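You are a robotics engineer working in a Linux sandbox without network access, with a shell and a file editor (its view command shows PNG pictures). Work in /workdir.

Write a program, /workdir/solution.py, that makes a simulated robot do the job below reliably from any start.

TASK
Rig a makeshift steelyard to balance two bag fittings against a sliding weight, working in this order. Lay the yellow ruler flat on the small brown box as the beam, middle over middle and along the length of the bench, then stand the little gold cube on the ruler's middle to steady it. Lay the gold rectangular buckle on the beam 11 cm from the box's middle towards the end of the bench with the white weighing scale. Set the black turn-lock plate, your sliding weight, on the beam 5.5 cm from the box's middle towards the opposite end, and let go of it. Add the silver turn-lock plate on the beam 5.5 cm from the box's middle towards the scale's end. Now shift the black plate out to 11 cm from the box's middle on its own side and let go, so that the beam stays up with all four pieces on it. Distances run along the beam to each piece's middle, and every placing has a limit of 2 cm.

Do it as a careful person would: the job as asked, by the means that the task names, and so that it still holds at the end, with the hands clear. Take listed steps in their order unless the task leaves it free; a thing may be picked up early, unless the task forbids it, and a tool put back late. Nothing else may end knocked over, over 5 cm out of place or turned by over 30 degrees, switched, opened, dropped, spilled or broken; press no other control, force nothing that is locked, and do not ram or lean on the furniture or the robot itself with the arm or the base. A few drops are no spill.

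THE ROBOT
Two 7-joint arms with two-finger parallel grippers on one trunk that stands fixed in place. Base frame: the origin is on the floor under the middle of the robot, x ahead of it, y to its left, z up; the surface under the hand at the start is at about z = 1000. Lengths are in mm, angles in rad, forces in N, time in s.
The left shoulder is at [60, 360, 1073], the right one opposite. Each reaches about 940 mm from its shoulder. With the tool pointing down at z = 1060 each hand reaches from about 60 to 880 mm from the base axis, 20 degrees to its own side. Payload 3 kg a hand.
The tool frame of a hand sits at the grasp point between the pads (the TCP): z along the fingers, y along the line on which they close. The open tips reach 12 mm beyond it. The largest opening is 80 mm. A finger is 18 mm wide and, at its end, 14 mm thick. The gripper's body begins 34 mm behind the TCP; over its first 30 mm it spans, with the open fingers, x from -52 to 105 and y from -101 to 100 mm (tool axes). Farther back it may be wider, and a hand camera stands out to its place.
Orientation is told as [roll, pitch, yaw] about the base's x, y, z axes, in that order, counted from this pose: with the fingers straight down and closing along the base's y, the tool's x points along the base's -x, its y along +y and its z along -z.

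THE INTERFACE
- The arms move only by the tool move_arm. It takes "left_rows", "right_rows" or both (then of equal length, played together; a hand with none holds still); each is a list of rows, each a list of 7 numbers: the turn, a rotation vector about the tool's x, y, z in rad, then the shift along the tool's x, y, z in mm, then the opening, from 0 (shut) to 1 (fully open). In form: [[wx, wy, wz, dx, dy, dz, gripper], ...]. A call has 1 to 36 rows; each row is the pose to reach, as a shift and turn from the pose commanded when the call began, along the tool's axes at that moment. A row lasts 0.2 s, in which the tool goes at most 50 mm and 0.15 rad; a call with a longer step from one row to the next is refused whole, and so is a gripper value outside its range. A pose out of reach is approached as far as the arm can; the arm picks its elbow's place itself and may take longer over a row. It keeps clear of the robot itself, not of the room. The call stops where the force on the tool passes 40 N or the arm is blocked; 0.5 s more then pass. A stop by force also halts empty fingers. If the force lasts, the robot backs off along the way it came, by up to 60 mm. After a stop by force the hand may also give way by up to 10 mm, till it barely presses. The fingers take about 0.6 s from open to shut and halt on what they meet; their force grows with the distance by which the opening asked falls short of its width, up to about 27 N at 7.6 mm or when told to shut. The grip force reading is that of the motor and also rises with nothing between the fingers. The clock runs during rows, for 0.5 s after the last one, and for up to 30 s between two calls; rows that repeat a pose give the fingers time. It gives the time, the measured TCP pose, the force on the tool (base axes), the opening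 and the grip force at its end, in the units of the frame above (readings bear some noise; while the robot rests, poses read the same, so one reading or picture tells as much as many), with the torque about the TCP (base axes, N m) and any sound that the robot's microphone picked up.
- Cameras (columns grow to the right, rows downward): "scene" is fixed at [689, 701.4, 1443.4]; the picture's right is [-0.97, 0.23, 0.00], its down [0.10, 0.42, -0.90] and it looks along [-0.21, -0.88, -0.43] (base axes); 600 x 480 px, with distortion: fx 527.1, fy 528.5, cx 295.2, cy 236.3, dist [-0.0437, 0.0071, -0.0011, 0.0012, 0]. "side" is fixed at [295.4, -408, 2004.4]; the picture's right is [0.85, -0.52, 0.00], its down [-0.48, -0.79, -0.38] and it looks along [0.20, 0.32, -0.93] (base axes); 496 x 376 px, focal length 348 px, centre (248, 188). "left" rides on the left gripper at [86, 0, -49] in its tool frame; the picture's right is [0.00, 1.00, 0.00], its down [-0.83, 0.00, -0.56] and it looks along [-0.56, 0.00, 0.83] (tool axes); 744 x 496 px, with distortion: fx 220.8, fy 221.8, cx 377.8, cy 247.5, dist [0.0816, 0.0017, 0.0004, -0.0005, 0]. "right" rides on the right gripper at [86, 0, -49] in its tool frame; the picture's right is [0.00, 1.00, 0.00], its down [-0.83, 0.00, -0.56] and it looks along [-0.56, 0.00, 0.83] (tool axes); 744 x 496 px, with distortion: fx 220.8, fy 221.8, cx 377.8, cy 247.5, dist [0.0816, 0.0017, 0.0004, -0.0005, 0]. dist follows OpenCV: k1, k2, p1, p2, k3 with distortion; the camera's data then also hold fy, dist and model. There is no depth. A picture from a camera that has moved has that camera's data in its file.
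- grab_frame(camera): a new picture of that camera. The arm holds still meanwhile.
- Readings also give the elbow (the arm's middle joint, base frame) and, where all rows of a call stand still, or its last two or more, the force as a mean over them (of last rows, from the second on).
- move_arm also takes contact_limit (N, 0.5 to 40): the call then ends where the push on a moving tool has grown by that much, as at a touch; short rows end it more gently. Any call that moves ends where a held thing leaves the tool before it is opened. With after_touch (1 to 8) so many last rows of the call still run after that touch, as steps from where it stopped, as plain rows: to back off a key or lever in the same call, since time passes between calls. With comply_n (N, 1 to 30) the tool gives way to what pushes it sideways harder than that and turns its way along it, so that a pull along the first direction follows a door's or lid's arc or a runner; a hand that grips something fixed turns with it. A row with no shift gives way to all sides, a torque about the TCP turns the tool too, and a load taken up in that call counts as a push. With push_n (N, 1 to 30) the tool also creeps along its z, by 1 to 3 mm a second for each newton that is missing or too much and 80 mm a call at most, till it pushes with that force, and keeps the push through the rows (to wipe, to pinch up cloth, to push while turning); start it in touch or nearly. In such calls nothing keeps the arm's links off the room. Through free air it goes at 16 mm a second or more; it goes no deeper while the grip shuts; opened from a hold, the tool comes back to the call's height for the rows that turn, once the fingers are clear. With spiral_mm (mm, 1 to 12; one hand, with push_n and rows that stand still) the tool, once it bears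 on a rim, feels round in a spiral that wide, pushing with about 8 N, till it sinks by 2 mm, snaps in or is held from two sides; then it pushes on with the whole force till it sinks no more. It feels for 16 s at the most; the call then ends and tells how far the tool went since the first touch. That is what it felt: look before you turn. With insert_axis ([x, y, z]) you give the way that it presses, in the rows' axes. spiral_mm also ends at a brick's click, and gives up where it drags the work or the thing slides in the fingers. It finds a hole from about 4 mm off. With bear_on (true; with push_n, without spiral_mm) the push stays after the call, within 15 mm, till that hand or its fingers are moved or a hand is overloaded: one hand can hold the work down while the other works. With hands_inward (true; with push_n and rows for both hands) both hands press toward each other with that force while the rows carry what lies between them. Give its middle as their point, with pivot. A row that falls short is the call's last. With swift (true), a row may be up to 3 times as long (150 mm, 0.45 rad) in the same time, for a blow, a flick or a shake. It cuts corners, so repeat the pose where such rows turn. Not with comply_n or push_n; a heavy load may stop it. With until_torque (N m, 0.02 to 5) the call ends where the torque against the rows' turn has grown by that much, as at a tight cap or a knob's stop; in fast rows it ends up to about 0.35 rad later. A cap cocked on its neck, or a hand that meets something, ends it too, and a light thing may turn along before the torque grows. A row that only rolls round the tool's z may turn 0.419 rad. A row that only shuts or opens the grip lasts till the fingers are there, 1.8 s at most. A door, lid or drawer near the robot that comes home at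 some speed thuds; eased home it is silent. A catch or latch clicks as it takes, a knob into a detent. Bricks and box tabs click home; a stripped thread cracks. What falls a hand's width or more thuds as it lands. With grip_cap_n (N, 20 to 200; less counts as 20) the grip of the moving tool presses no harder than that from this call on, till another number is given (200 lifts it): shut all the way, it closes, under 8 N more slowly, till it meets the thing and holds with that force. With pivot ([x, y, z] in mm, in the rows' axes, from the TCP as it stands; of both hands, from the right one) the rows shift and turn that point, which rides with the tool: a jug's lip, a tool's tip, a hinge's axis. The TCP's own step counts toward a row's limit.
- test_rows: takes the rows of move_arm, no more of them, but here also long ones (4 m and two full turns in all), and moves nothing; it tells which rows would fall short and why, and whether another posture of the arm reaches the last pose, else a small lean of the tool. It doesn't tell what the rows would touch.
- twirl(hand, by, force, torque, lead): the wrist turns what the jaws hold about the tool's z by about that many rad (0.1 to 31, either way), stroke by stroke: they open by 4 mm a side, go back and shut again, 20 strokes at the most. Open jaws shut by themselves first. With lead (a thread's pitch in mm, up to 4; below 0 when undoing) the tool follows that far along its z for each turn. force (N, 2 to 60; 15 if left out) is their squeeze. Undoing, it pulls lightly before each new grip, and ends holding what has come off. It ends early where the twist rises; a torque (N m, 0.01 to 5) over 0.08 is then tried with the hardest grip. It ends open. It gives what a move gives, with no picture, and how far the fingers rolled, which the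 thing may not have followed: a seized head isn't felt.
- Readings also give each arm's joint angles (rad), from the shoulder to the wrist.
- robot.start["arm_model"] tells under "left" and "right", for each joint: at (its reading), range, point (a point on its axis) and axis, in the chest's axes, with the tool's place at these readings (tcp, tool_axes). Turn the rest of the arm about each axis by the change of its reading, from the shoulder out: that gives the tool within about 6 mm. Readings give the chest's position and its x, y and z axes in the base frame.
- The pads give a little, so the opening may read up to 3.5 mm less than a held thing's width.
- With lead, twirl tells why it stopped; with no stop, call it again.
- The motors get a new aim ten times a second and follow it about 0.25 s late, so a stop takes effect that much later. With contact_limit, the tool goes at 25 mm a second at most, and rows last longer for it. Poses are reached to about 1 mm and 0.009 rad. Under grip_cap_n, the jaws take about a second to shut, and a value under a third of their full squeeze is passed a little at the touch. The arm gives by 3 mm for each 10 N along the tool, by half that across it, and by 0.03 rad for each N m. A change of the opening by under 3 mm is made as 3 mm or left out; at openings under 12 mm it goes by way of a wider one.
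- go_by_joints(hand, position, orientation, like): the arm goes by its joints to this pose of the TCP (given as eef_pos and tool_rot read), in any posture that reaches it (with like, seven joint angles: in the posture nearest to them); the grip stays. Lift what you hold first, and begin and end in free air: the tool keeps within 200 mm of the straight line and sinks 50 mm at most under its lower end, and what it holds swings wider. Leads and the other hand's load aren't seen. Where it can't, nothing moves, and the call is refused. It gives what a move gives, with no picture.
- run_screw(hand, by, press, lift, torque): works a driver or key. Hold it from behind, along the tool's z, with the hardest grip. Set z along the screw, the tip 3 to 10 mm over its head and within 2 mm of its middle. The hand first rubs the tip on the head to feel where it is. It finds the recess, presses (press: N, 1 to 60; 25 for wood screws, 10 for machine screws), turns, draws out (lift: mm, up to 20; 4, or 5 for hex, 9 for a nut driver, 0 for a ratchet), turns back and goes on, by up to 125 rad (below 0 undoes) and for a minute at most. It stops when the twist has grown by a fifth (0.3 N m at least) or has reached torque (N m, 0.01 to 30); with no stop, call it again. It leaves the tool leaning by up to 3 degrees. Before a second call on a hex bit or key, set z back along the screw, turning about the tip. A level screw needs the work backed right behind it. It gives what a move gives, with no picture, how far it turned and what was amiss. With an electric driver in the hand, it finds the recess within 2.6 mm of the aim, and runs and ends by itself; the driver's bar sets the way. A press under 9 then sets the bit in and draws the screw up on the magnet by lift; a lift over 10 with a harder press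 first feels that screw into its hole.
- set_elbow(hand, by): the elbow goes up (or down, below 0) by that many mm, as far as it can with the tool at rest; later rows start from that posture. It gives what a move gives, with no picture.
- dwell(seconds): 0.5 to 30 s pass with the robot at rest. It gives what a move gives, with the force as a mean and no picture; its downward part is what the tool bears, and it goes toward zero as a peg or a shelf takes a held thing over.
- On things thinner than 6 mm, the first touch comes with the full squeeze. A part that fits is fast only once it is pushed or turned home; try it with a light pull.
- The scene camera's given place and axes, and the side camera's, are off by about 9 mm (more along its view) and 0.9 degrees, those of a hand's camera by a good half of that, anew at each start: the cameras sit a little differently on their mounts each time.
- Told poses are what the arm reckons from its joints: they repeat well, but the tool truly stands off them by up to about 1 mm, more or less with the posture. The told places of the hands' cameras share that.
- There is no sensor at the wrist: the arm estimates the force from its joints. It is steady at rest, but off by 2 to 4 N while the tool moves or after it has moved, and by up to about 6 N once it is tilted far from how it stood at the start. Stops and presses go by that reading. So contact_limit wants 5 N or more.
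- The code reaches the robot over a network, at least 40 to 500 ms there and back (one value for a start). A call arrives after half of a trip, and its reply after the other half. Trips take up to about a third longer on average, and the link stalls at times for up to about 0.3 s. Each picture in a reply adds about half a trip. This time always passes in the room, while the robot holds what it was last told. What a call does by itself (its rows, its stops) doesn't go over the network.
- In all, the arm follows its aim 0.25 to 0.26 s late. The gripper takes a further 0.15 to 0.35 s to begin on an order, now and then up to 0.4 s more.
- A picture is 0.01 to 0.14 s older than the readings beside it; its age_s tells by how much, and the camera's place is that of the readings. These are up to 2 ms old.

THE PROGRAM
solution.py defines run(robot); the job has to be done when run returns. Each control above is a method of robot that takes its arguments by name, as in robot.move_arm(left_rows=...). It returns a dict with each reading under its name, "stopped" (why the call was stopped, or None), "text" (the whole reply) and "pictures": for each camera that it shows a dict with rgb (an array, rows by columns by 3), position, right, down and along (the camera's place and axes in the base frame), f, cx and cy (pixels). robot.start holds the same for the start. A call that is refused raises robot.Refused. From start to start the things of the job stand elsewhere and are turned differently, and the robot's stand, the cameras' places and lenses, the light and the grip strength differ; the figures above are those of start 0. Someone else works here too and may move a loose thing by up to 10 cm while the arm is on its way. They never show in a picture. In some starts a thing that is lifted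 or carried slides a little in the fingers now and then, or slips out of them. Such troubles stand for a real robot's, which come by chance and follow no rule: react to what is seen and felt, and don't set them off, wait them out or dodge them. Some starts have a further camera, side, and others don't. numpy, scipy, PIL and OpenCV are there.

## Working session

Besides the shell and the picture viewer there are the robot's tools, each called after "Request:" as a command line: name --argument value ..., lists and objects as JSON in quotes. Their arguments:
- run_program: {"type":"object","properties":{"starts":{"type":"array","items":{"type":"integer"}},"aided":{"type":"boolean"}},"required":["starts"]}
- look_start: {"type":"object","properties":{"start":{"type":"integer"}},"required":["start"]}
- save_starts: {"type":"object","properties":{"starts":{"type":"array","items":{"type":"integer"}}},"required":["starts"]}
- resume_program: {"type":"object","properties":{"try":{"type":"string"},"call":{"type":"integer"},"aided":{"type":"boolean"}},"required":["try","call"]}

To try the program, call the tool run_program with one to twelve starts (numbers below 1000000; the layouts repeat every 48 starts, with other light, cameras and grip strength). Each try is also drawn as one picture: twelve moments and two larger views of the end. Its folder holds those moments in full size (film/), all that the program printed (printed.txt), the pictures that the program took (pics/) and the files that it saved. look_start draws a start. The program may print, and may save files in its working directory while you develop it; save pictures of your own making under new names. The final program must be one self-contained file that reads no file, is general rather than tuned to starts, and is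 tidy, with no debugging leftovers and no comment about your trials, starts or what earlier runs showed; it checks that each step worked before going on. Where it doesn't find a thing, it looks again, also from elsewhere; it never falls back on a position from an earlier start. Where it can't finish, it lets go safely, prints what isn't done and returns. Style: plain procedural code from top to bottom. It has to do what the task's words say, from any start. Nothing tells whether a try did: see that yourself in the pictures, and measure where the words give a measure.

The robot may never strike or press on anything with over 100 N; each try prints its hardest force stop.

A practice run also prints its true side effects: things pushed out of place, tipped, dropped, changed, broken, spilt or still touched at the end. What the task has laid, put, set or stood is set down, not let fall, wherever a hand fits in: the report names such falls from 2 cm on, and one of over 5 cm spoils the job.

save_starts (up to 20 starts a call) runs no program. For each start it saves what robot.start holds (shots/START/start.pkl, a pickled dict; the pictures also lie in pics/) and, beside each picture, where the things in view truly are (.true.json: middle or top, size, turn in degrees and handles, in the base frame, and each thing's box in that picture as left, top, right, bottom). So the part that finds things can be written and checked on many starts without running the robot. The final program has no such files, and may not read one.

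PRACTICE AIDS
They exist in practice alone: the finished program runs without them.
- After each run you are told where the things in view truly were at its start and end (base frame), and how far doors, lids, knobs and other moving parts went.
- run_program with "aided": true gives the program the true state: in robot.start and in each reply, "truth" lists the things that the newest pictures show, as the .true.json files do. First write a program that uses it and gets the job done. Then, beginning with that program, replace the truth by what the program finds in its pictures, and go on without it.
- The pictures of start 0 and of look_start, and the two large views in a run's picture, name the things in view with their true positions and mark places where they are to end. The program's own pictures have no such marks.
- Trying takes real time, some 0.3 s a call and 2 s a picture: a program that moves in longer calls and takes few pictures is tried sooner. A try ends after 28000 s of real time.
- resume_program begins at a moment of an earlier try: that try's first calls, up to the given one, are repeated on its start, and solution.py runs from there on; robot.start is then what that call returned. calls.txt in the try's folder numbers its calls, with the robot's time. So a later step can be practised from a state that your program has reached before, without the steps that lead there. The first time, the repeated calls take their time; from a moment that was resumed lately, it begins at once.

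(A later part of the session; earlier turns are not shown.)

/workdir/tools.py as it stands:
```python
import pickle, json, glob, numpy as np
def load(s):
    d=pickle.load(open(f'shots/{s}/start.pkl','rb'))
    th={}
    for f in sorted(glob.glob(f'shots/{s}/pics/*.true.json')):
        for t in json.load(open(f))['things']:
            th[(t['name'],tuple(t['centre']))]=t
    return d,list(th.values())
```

```bash
cd /workdir; mkdir -p v; cat >> tools.py <<'E'
from PIL import Image, ImageDraw
def montage(imgs,cols,path,scale=1.0,labels=None):
    ims=[Image.fromarray(i) if isinstance(i,np.ndarray) else i for i in imgs]
    ims=[i.resize((int(i.width*scale),int(i.height*scale)),Image.LANCZOS) for i in ims]
    w=max(i.width for i in ims);h=max(i.height for i in ims)
    rows=(len(ims)+cols-1)//cols
    M=Image.new('RGB',(w*cols,h*rows))
    for k,i in enumerate(ims):
        M.paste(i,(k%cols*w,k//cols*h))
        if labels: ImageDraw.Draw(M).text((k%cols*w+3,k//cols*h+3),str(labels[k]),fill=(255,0,255))
    M.save(path)
E
python3 -c "
from tools import *
montage([load(s)[0]['pictures']['scene']['rgb'] for s in range(1,13)],4,'v/a.png',0.75,list(range(1,13)))
montage([load(s)[0]['pictures']['left']['rgb'] for s in range(1,13)],3,'v/b.png',0.8,list(range(1,13)))
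"
```

```text
(no output)
```

View /workdir/v/a.png

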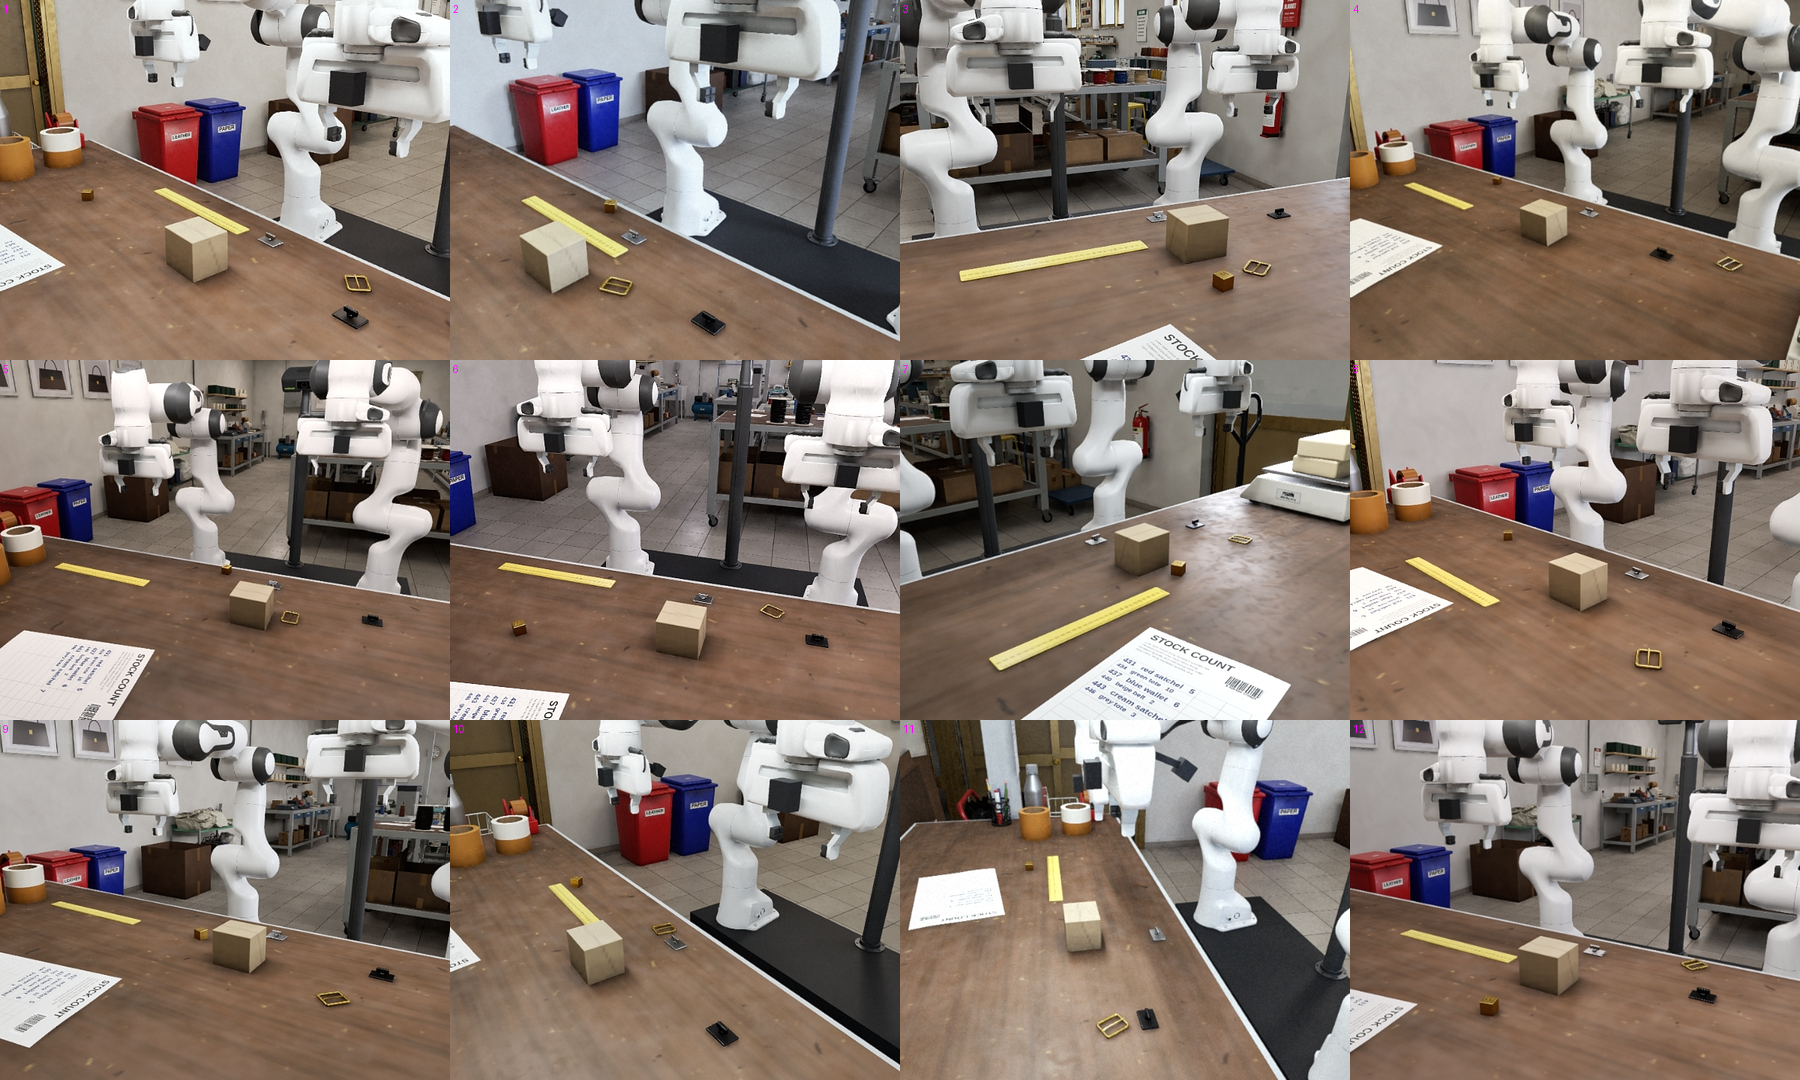

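View /workdir/v/b.png

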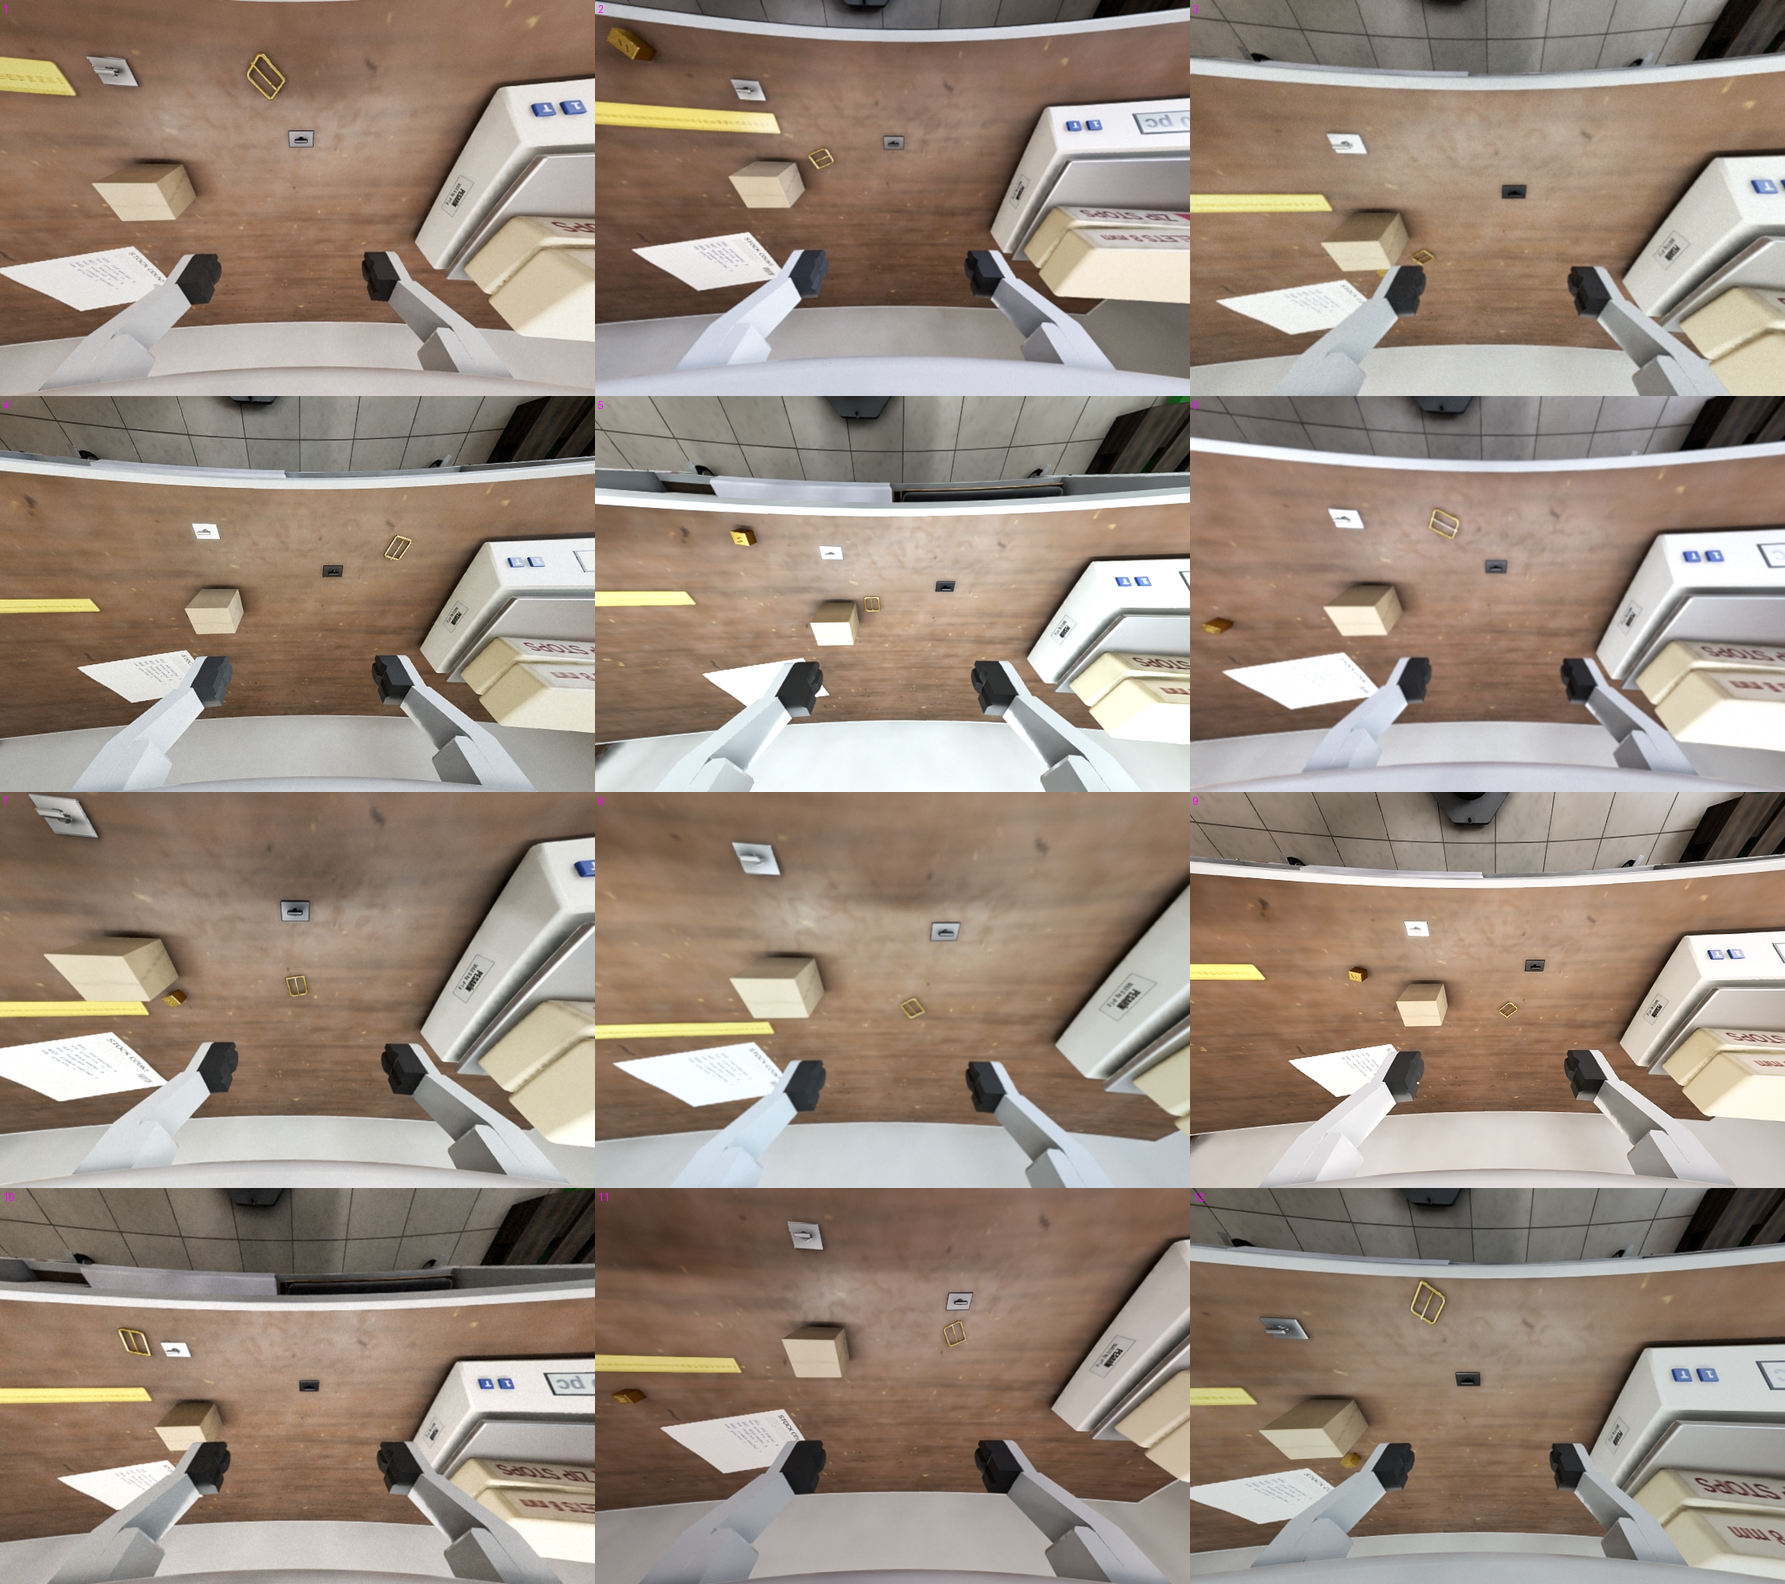

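```bash
cd /workdir; python3 -c "
from tools import *
S={}
for s in range(40):
    d,th=load(s)
    for t in th:
        if 'size' in t: S.setdefault(t['name'],set()).add((tuple(t['size']),tuple(t.get('foot_top_z',[]))))
    if s<12: print(s,[(c,p['rgb'].shape[:2],p['f'],p['cx'],p['cy'],np.round(p.get('dist',[0])[0],3)) for c,p in d['pictures'].items()])
print(S)
"
cat > solution.py <<'E'
import numpy as np, pickle, time
from scipy.spatial.transform import Rotation as Rot
R0=np.diag([-1.,1,-1])
def run(robot):
    st={'r':robot.start}
    def pose(h):
        r=st['r']; return np.array(r[h+'_eef_pos'],float), Rot.from_euler('xyz',r[h+'_tool_rot']).as_matrix()@R0
    def go(h,p,yaw,g,step=35,**kw):
        p0,Ra=pose(h); Rb=Rot.from_euler('z',yaw).as_matrix()@R0
        w=Rot.from_matrix(Ra.T@Rb).as_rotvec(); d=Ra.T@(np.array(p)-p0)
        n=int(max(1,np.ceil(np.linalg.norm(d)/step),np.ceil(np.linalg.norm(w)/0.13)))
        rows=[list(w*k/n)+list(d*k/n)+[g] for k in range(1,n+1)]
        t=time.time()
        r=robot.move_arm(**{h+'_rows':rows},**kw); st['r']=r
        print(h,np.round(p,1),'->',r[h+'_eef_pos'],r[h+'_tool_rot'],r[h+'_force'],r[h+'_width'],r[h+'_grasp_force'],r['stopped'],list(r.get('pictures',{})),r['time'],round(time.time()-t,1))
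        return r
    T={}
    for t in robot.start['truth']:
        print(t)
    r=go('left',[590,250,1060],-np.pi/2,1)
    print(r['text']); print(list(r)); print(r.get('truth'))
    g=robot.grab_frame(camera='left'); print(list(g), g['text'])
    go('left',[590,250,1030],-np.pi/2,1)
    robot.grab_frame(camera='left')
    go('left',[590,250,1020],-np.pi/2,0.6)
    r=go('left',[590,250,1005],-np.pi/2,0.6,step=2,contact_limit=5)
    print(r['text'])
    r=go('left',[590,250,1013],-np.pi/2,0.6,step=5)
    robot.grab_frame(camera='left')
    r=go('left',[590,250,1060],-np.pi/2,1)
    r=go('left',[590,250,1060],0,1)
    r=go('left',[590,250,1025],0,1)
    robot.grab_frame(camera='left')
    r=go('left',[590,250,1120],0,1)
    r=go('left',[688,155,1120],np.radians(-46),1)
    r=go('left',[688,155,1025],np.radians(-46),1)
    robot.grab_frame(camera='left')
    r=go('left',[688,155,1150],np.radians(-46),1)
    r=go('left',[510,10,1150],np.radians(-90),1)
    r=go('left',[510,10,1025],np.radians(-90),1)
    robot.grab_frame(camera='left')
    r=go('left',[510,10,1150],np.radians(-90),1)
    print(robot.test_rows(left_rows=[[0,0,0,0,0,-300,1],[0,0,0,0,900,-300,1]]))
E
```

```text
0 [('scene', (480, 600), 527.1, 295.2, 236.3, np.float64(-0.044)), ('right', (496, 744), 220.8, 377.8, 247.5, np.float64(0.082)), ('left', (496, 744), 220.8, 377.8, 247.5, np.float64(0.082)), ('side', (376, 496), 347.5, 248.0, 188.0, np.int64(0))]
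1 [('scene', (480, 600), 617.5, 295.2, 236.3, np.float64(-0.044)), ('right', (496, 744), 220.8, 377.8, 247.5, np.float64(0.082)), ('left', (496, 744), 220.8, 377.8, 247.5, np.float64(0.082)), ('side', (376, 496), 516.5, 248.0, 188.0, np.int64(0))]
2 [('scene', (480, 600), 576.7, 295.2, 236.3, np.float64(-0.044)), ('right', (496, 744), 220.8, 377.8, 247.5, np.float64(0.082)), ('left', (496, 744), 220.8, 377.8, 247.5, np.float64(0.082)), ('side', (376, 496), 415.6, 248.0, 188.0, np.int64(0))]
3 [('scene', (480, 600), 617.5, 295.2, 236.3, np.float64(-0.044)), ('right', (496, 744), 220.8, 377.8, 247.5, np.float64(0.082)), ('left', (496, 744), 220.8, 377.8, 247.5, np.float64(0.082)), ('side', (376, 496), 471.1, 248.0, 188.0, np.int64(0))]
4 [('scene', (480, 600), 497.5, 295.2, 236.3, np.float64(-0.044)), ('right', (496, 744), 220.8, 377.8, 247.5, np.float64(0.082)), ('left', (496, 744), 220.8, 377.8, 247.5, np.float64(0.082)), ('side', (376, 496), 468.2, 248.0, 188.0, np.int64(0))]
5 [('scene', (480, 600), 455.2, 295.2, 236.3, np.float64(-0.044)), ('right', (496, 744), 220.8, 377.8, 247.5, np.float64(0.082)), ('left', (496, 744), 220.8, 377.8, 247.5, np.float64(0.082)), ('side', (376, 496), 510.9, 248.0, 188.0, np.int64(0))]
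6 [('scene', (480, 600), 525.6, 295.2, 236.3, np.float64(-0.044)), ('right', (496, 744), 220.8, 377.8, 247.5, np.float64(0.082)), ('left', (496, 744), 220.8, 377.8, 247.5, np.float64(0.082)), ('side', (376, 496), 516.5, 248.0, 188.0, np.int64(0))]
7 [('scene', (480, 600), 593.9, 295.2, 236.3, np.float64(-0.044)), ('right', (496, 744), 220.8, 377.8, 247.5, np.float64(0.082)), ('left', (496, 744), 220.8, 377.8, 247.5, np.float64(0.082)), ('side', (376, 496), 516.5, 248.0, 188.0, np.int64(0))]
8 [('scene', (480, 600), 595.6, 295.2, 236.3, np.float64(-0.044)), ('right', (496, 744), 220.8, 377.8, 247.5, np.float64(0.082)), ('left', (496, 744), 220.8, 377.8, 247.5, np.float64(0.082)), ('side', (376, 496), 404.8, 248.0, 188.0, np.int64(0))]
9 [('scene', (480, 600), 528.3, 295.2, 236.3, np.float64(-0.044)), ('right', (496, 744), 220.8, 377.8, 247.5, np.float64(0.082)), ('left', (496, 744), 220.8, 377.8, 247.5, np.float64(0.082)), ('side', (376, 496), 473.1, 248.0, 188.0, np.int64(0))]
10 [('scene', (480, 600), 568.0, 295.2, 236.3, np.float64(-0.044)), ('right', (496, 744), 220.8, 377.8, 247.5, np.float64(0.082)), ('left', (496, 744), 220.8, 377.8, 247.5, np.float64(0.082)), ('side', (376, 496), 516.5, 248.0, 188.0, np.int64(0))]
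11 [('scene', (480, 600), 527.3, 295.2, 236.3, np.float64(-0.044)), ('right', (496, 744), 220.8, 377.8, 247.5, np.float64(0.082)), ('left', (496, 744), 220.8, 377.8, 247.5, np.float64(0.082)), ('side', (376, 496), 489.8, 248.0, 188.0, np.int64(0))]
{'ruler': {((312.0, 34.0, 3.0), (1000.0, 1003.0))}, 'small brown box': {((80.0, 70.0, 70.0), (1000.0, 1070.0))}, 'letter die': {((22.0, 22.0, 22.0), (1000.0, 1022.0))}, 'buckle': {((45.0, 37.0, 5.0), (1000.0, 1005.0))}, 'turn-lock plate': {((42.0, 28.0, 17.0), (1000.0, 1017.0))}, 'eyelet box': {((250.0, 120.0, 44.0), (1148.0, 1192.0))}, 'zip stop box': {((250.0, 120.0, 44.0), (1104.0, 1148.0))}, 'parcel tape roll': {((110.0, 110.0, 48.0), (1048.0, 1096.0))}, 'counting scale': {((320.0, 300.0, 80.0), (1000.0, 1080.0))}}
```

Request:
run_program --starts '[0]' --aided true

```text
start 0: the program ran to its end; ended at 34 s after 22 calls; force stops 0; side effects: none; picture: runs/003_start0/film.png
truly, at the start (base frame, mm): ruler middle [533.0, -433.0, 1001.0], turned -90.0 degrees; small brown box middle [670.0, 0.0, 1035.0], turned -90.0 degrees; letter die middle [824.0, -87.0, 1011.0], turned -48.0 degrees; buckle middle [688.0, 155.0, 1002.0], turned -46.0 degrees; turn-lock plate middle [590.0, 250.0, 1008.0], turned -90.0 degrees; turn-lock plate middle [510.0, 10.0, 1008.0], turned -90.0 degrees
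truly, at the end (base frame, mm): ruler middle [533.0, -433.0, 1001.0], turned -90.0 degrees; small brown box middle [670.0, 0.0, 1035.0], turned -90.0 degrees; letter die middle [824.0, -87.0, 1011.0], turned -48.0 degrees; buckle middle [688.0, 155.0, 1002.0], turned -46.0 degrees; turn-lock plate middle [618.0, 162.0, 1008.0], turned -87.0 degrees; turn-lock plate middle [510.0, 10.0, 1008.0], turned -90.0 degrees
truly, parts that move: counting scale tare key slides from 0 (shut) to 2 (open) mm: -0 at the start, -0 to -0 on the way, -0 at the end; sample key slides from 0 (shut) to 2 (open) mm: -0 at the start, -0 to -0 on the way, -0 at the end; counting scale pan slides from -2 (shut) to 12 (open) mm: 0.5 at the start, 0.5 to 0.5 on the way, 0.5 at the end
ng as the tool got
left [ 590  250 1013] -> [589.5, 250.4, 1012.6] [-0.005, 0.0, -1.576] [-0.8, -1.0, -0.4] 48.0 0.0 None [] 10.9 0.6
left [ 590  250 1060] -> [590.0, 249.9, 1060.6] [0.002, -0.001, -1.567] [-1.6, 0.1, -0.7] 80.0 0.1 None [] 13.4 1.1
left [ 590  250 1060] -> [590.0, 249.5, 1059.9] [0.002, -0.001, 0.002] [-0.5, -2.8, -1.3] 80.0 0.1 None [] 16.9 1.8
left [ 590  250 1025] -> [589.9, 250.1, 1024.5] [-0.007, 0.0, -0.002] [0.0, -0.2, -0.7] 80.0 0.1 None [] 18.2 0.8
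left [ 590  250 1120] -> [590.1, 249.7, 1120.3] [0.004, 0.002, -0.002] [-0.1, -1.0, -1.5] 80.0 0.1 None [] 20.4 0.8
left [ 688  155 1120] -> [687.9, 154.9, 1120.4] [-0.002, 0.0, -0.806] [0.2, -1.5, -1.2] 80.0 0.2 None [] 22.7 1.0
left [ 688  155 1025] -> [688.5, 155.0, 1024.9] [-0.002, -0.001, -0.803] [-1.6, -0.7, -1.0] 80.0 0.1 None [] 24.2 0.9
left [ 688  155 1150] -> [688.2, 155.2, 1149.3] [-0.002, -0.001, -0.803] [0.3, -0.7, -1.3] 80.0 0.1 None [] 26.5 0.8
left [ 510   10 1150] -> [510.0, 9.0, 1149.5] [0.002, 0.007, -1.571] [-0.2, -0.3, -1.4] 80.0 0.0 None [] 28.9 1.0
left [ 510   10 1025] -> [510.5, 9.9, 1025.0] [-0.002, 0.0, -1.569] [-0.5, -1.5, 0.5] 80.0 0.1 None [] 30.6 1.0
left [ 510   10 1150] -> [509.5, 10.3, 1150.1] [0.0, -0.004, -1.569] [-0.3, 0.6, -1.2] 80.0 0.0 None [] 33.0 0.9
{'stopped': None, 'text': 'left hand would fall short: row 1, 2 (row 1: the arm is stretched; short by 48.0 mm and 0.0 rad; no clear posture reaches the last pose from here)', 'left hand would fall short': 'row 1, 2 (row 1: the arm is stretched; short by 48.0 mm and 0.0 rad; no clear posture reaches the last pose from here)', 'truth': [{'name': 'ruler', 'centre': [533.0, -433.0, 1001.0], 'size': [312.0, 34.0, 3.0], 'yaw': -90.0, 'tilt': 0, 'foot_top_z': [1000.0, 1003.0]}, {'name': 'small brown box', 'centre': [670.0, 0.0, 1035.0], 'size': [80.0, 70.0, 70.0], 'yaw': -90.0, 'tilt': 0, 'foot_top_z': [1000.0, 1070.0]}, {'name': 'letter die', 'centre': [824.0, -87.0, 1011.0], 'size': [22.0, 22.0, 22.0], 'yaw': -48.0, 'tilt': 0, 'foot_top_z': [1000.0, 1022.0]}, {'name': 'buckle', 'centre': [688.0, 155.0, 1002.0], 'size': [45.0, 37.0, 5.0], 'yaw': -46.0, 'tilt': 0, 'foot_top_z': [1000.0, 1005.0]}, {'name': 'turn-lock plate', 'centre': [618.0, 162.0, 1008.0], 'size': [42.0, 28.0, 17.0], 'yaw':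 -87.0, 'tilt': 0, 'foot_top_z': [1000.0, 1017.0]}, {'name': 'turn-lock plate', 'centre': [510.0, 10.0, 1008.0], 'size': [42.0, 28.0, 17.0], 'yaw': -90.0, 'tilt': 0, 'foot_top_z': [1000.0, 1017.0]}], 'pictures': {}}
```

```bash
cd /workdir/runs/003_start0; ls . pics film; cut -c1-900 printed.txt | head -90; cat calls.txt | cut -c1-200
```

```text
.:
calls.txt
film
film.png
pics
printed.txt
solution.py

film:
00_0s.png
01_5s.png
02_5s.png
03_11s.png
04_11s.png
05_17s.png
06_17s.png
07_23s.png
08_23s.png
09_29s.png
10_29s.png
11_34s.png

pics:
000_left.json
000_left.png
000_right.json
000_right.png
000_scene.json
000_scene.png
000_side.json
000_side.png
002_left.json
002_left.png
005_left.json
005_left.png
010_left.json
010_left.png
015_left.json
015_left.png
020_left.json
020_left.png
025_left.json
025_left.png
{'name': 'ruler', 'centre': [533.0, -433.0, 1001.0], 'size': [312.0, 34.0, 3.0], 'yaw': -90.0, 'tilt': 0, 'foot_top_z': [1000.0, 1003.0]}
{'name': 'small brown box', 'centre': [670.0, 0.0, 1035.0], 'size': [80.0, 70.0, 70.0], 'yaw': -90.0, 'tilt': 0, 'foot_top_z': [1000.0, 1070.0]}
{'name': 'letter die', 'centre': [824.0, -87.0, 1011.0], 'size': [22.0, 22.0, 22.0], 'yaw': -48.0, 'tilt': 0, 'foot_top_z': [1000.0, 1022.0]}
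{'name': 'buckle', 'centre': [688.0, 155.0, 1002.0], 'size': [45.0, 37.0, 5.0], 'yaw': -46.0, 'tilt': 0, 'foot_top_z': [1000.0, 1005.0]}
{'name': 'turn-lock plate', 'centre': [590.0, 250.0, 1008.0], 'size': [42.0, 28.0, 17.0], 'yaw': -90.0, 'tilt': 0, 'foot_top_z': [1000.0, 1017.0]}
{'name': 'turn-lock plate', 'centre': [510.0, 10.0, 1008.0], 'size': [42.0, 28.0, 17.0], 'yaw': -90.0, 'tilt': 0, 'foot_top_z': [1000.0, 1017.0]}
left [ 590  250 1060] -> [590.3, 250.1, 1059.9] [0.002, -0.003, -1.569] [-2.2, -0.7, -1.9] 80.0 0.0 None [] 3.5 2.0
time: 3.5
left_eef_pos: [590.3, 250.1, 1059.9]
left_tool_rot: [0.002, -0.003, -1.569]
left_force: [-2.2, -0.7, -1.9]
left_moment: [0.12, -0.23, 0.12]
left_width: 80.0
left_grasp_force: 0.0
left_joint angles: [0.283, -0.009, -0.079, 2.11, 0.002, 1.038, -1.367]
left_elbow: [138.0, 344.1, 1390.0]
right_eef_pos: [484.9, -211.0, 1213.9]
right_tool_rot: [0.0, 0.0, 0.0]
right_force: [0.9, 1.6, -0.1]
right_moment: [-0.21, 0.16, -0.14]
right_width: 80.0
right_grasp_force: 0.1
right_joint angles: [0.147, -0.353, 0.161, 2.07, 0.056, 1.419, 0.29]
right_elbow: [26.0, -352.0, 1398.0]
left joints allow a turn about the tool's z of: [2.269, -3.316]
chest position: [0.2, -0.0, 1073.1]
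chest axes: [[1.0, 0.0, -0.0001], [0.0, 1.0, 0.0], [0.0001, 0.0, 1.0]]
['stopped', 'text', 'time', 'left_eef_pos', 'left_tool_rot', 'left_force', 'left_moment', 'left_width', 'left_grasp_force', 'left_joint angles', 'left_elbow', 'right_eef_pos', 'right_tool_rot', 'right_force', 'right_moment', 'right_width', 'right_grasp_force', 'right_joint angles', 'right_elbow', "left joints allow a turn about the tool's z of", 'chest position', 'chest axes', 'truth', 'pictures']
[{'name': 'ruler', 'centre': [533.0, -433.0, 1001.0], 'size': [312.0, 34.0, 3.0], 'yaw': -90.0, 'tilt': 0, 'foot_top_z': [1000.0, 1003.0]}, {'name': 'small brown box', 'centre': [670.0, 0.0, 1035.0], 'size': [80.0, 70.0, 70.0], 'yaw': -90.0, 'tilt': 0, 'foot_top_z': [1000.0, 1070.0]}, {'name': 'letter die', 'centre': [824.0, -87.0, 1011.0], 'size': [22.0, 22.0, 22.0], 'yaw': -48.0, 'tilt': 0, 'foot_top_z': [1000.0, 1022.0]}, {'name': 'buckle', 'centre': [688.0, 155.0, 1002.0], 'size': [45.0, 37.0, 5.0], 'yaw': -46.0, 'tilt': 0, 'foot_top_z': [1000.0, 1005.0]}, {'name': 'turn-lock plate', 'centre': [609.0, 190.0, 1008.0], 'size': [42.0, 28.0, 17.0], 'yaw': -87.0, 'tilt': 0, 'foot_top_z': [1000.0, 1017.0]}, {'name': 'turn-lock plate', 'centre': [510.0, 10.0, 1008.0], 'size': [42.0, 28.0, 17.0], 'yaw': -90.0, 'tilt': 0, 'foot_top_z': [1000.0, 1017.0]}, {'name': 'counting scale tare key', 'c
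['stopped', 'text', 'taken', 'truth', 'pictures'] taken
left [ 590  250 1030] -> [590.2, 249.6, 1030.9] [-0.002, 0.007, -1.576] [-0.7, -1.0, 0.8] 80.0 0.1 None [] 5.3 0.7
left [ 590  250 1020] -> [589.0, 250.1, 1019.1] [0.004, -0.001, -1.567] [-0.5, -0.6, -0.1] 48.0 0.0 None [] 7.5 1.0
left [ 590  250 1005] -> [590.4, 250.1, 1012.6] [0.002, -0.001, -1.567] [-1.5, -1.0, 0.0] 48.0 0.2 stopped in row 7 (left hand): the force on the tool changed by as much as was asked; the commanded pose now lies on the row's line, as far along as the tool got [] 9.8 1.3
time: 9.8
left_eef_pos: [590.4, 250.1, 1012.6]
left_tool_rot: [0.002, -0.001, -1.567]
left_force: [-1.5, -1.0, 0.0]
left_moment: [0.12, -0.19, 0.06]
left_width: 48.0
left_grasp_force: 0.2
left_joint angles: [0.279, 0.045, -0.077, 2.171, 0.007, 0.922, -1.368]
left_elbow: [155.0, 339.0, 1385.1]
right_eef_pos: [484.7, -211.0, 1214.0]
right_tool_rot: [0.0, 0.0, 0.0]
right_force: [1.2, 1.0, -0.1]
right_moment: [-0.06, 0.14, -0.01]
right_width: 80.0
right_grasp_force: 0.1
right_joint angles: [0.147, -0.353, 0.161, 2.07, 0.056, 1.419, 0.29]
right_elbow: [26.0, -352.0, 1398.0]
left joints allow a turn about the tool's z of: [2.269, -3.316]
chest position: [0.0, -0.0, 1073.1]
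chest axes: [[1.0, 0.0, 0.0], [0.0, 1.0, 0.0], [0.0, 0.0, 1.0]]
stopped in row 7 (left hand): the force on the tool changed by as much as was asked; the commanded pose now lies on the row's line, as far along as the tool got
left [ 590  250 1013] -> [589.5, 250.4, 1012.6] [-0.005, 0.0, -1.576] [-0.8, -1.0, -0.4] 48.0 0.0 None [] 10.9 0.6
left [ 590  250 1060] -> [590.0, 249.9, 1060.6] [0.002, -0.001, -1.567] [-1.6, 0.1, -0.7] 80.0 0.1 None [] 13.4 1.1
left [ 590  250 1060] -> [590.0, 249.5, 1059.9] [0.002, -0.001, 0.002] [-0.5, -2.8, -1.3] 80.0 0.1 None [] 16.9 1.8
left [ 590  250 1025] -> [589.9, 250.1, 1024.5] [-0.007, 0.0, -0.002] [0.0, -0.2, -0.7] 80.0 0.1 None [] 18.2 0.8
left [ 590  250 1120] -> [590.1, 249.7, 1120.3] [0.004, 0.002, -0.002] [-0.1, -1.0, -1.5] 80.0 0.1 None [] 20.4 0.8
left [ 688  155 1120] -> [687.9, 154.9, 1120.4] [-0.002, 0.0, -0.806] [0.2, -1.5, -1.2] 80.0 0.2 None [] 22.7 1.0
left [ 688  155 1025] -> [688.5, 155.0, 1024.9] [-0.002, -0.001, -0.803] [-1.6, -0.7, -1.0] 80.0 0.1 None [] 24.2 0.9
left [ 688  155 1150] -> [688.2, 155.2, 1149.3] [-0.002, -0.001, -0.803] [0.3, -0.7, -1.3] 80.0 0.1 None [] 26.5 0.8
left [ 510   10 1150] -> [510.0, 9.0, 1149.5] [0.002, 0.007, -1.571] [-0.2, -0.3, -1.4] 80.0 0.0 None [] 28.9 1.0
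left [ 510   10 1025] -> [510.5, 9.9, 1025.0] [-0.002, 0.0, -1.569] [-0.5, -1.5, 0.5] 80.0 0.1 None [] 30.6 1.0
left [ 510   10 1150] -> [509.5, 10.3, 1150.1] [0.0, -0.004, -1.569] [-0.3, 0.6, -1.2] 80.0 0.0 None [] 33.0 0.9
{'stopped': None, 'text': 'left hand would fall short: row 1, 2 (row 1: the arm is stretched; short by 48.0 mm and 0.0 rad; no clear posture reaches the last pose from here)', 'left hand would fall short': 'row 1, 2 (row 1: the arm is stretched; short by 48.0 mm and 0.0 rad; no clear posture reaches the last pose from here)', 'truth': [{'name': 'ruler', 'centre': [533.0, -433.0, 1001.0], 'size': [312.0, 34.0, 3.0], 'yaw': -90.0, 'tilt': 0, 'foot_top_z': [1000.0, 1003.0]}, {'name': 'small brown box', 'centre': [670.0, 0.0, 1035.0], 'size': [80.0, 70.0, 70.0], 'yaw': -90.0, 'tilt': 0, 'foot_top_z': [1000.0, 1070.0]}, {'name': 'letter die', 'centre': [824.0, -87.0, 1011.0], 'size': [22.0, 22.0, 22.0], 'yaw': -48.0, 'tilt': 0, 'foot_top_z': [1000.0, 1022.0]}, {'name': 'buckle', 'centre': [688.0, 155.0, 1002.0], 'size': [45.0, 37.0, 5.0], 'yaw': -46.0, 'tilt': 0, 'foot_top_z': [1000.0, 1005.0
1 3.5 s move_arm
2 4.0 s grab_frame
3 5.3 s move_arm
4 5.7 s grab_frame
5 7.5 s move_arm
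6 9.8 s move_arm
7 10.9 s move_arm
8 11.3 s grab_frame
9 13.4 s move_arm
10 16.9 s move_arm
11 18.2 s move_arm
12 18.6 s grab_frame
13 20.4 s move_arm
14 22.7 s move_arm
15 24.2 s move_arm
16 24.6 s grab_frame
17 26.5 s move_arm
18 28.9 s move_arm
19 30.6 s move_arm
20 31.1 s grab_frame
21 33.0 s move_arm
22 33.4 s test_rows
```

View /workdir/runs/003_start0/film.png

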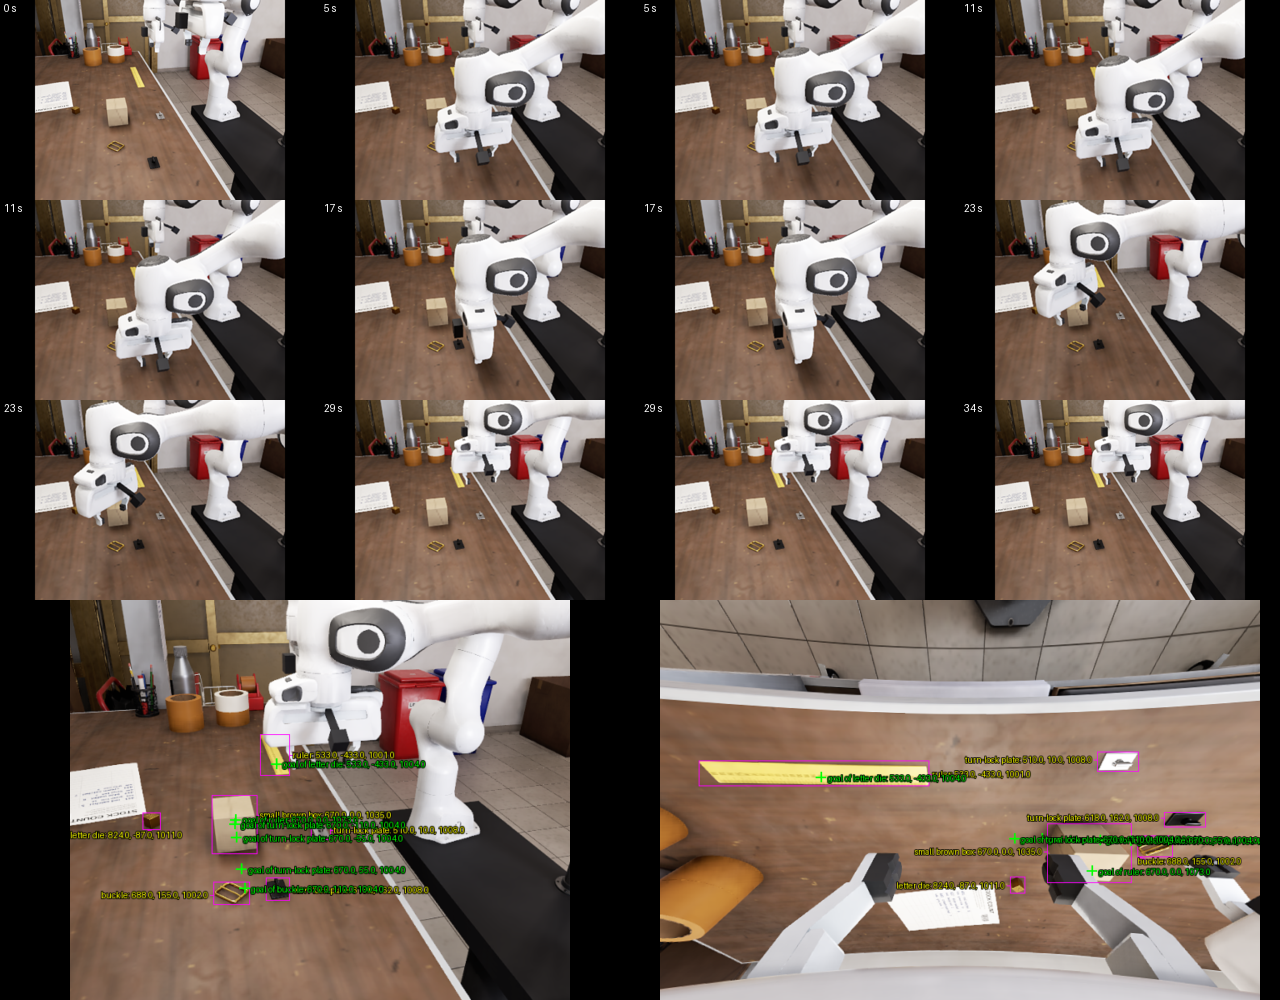

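```bash
cd /workdir; python3 -c "
from tools import *
ims=[Image.open(f'runs/003_start0/pics/{n}_left.png').convert('RGB') for n in ['002','005','010','015','020','025']]
montage(ims,2,'v/a.png',1.0)
montage([ims[4].crop((290,250,470,420)),ims[5].crop((290,250,470,420))],2,'v/b.png',4.0)
"
```

```text
(no output)
```

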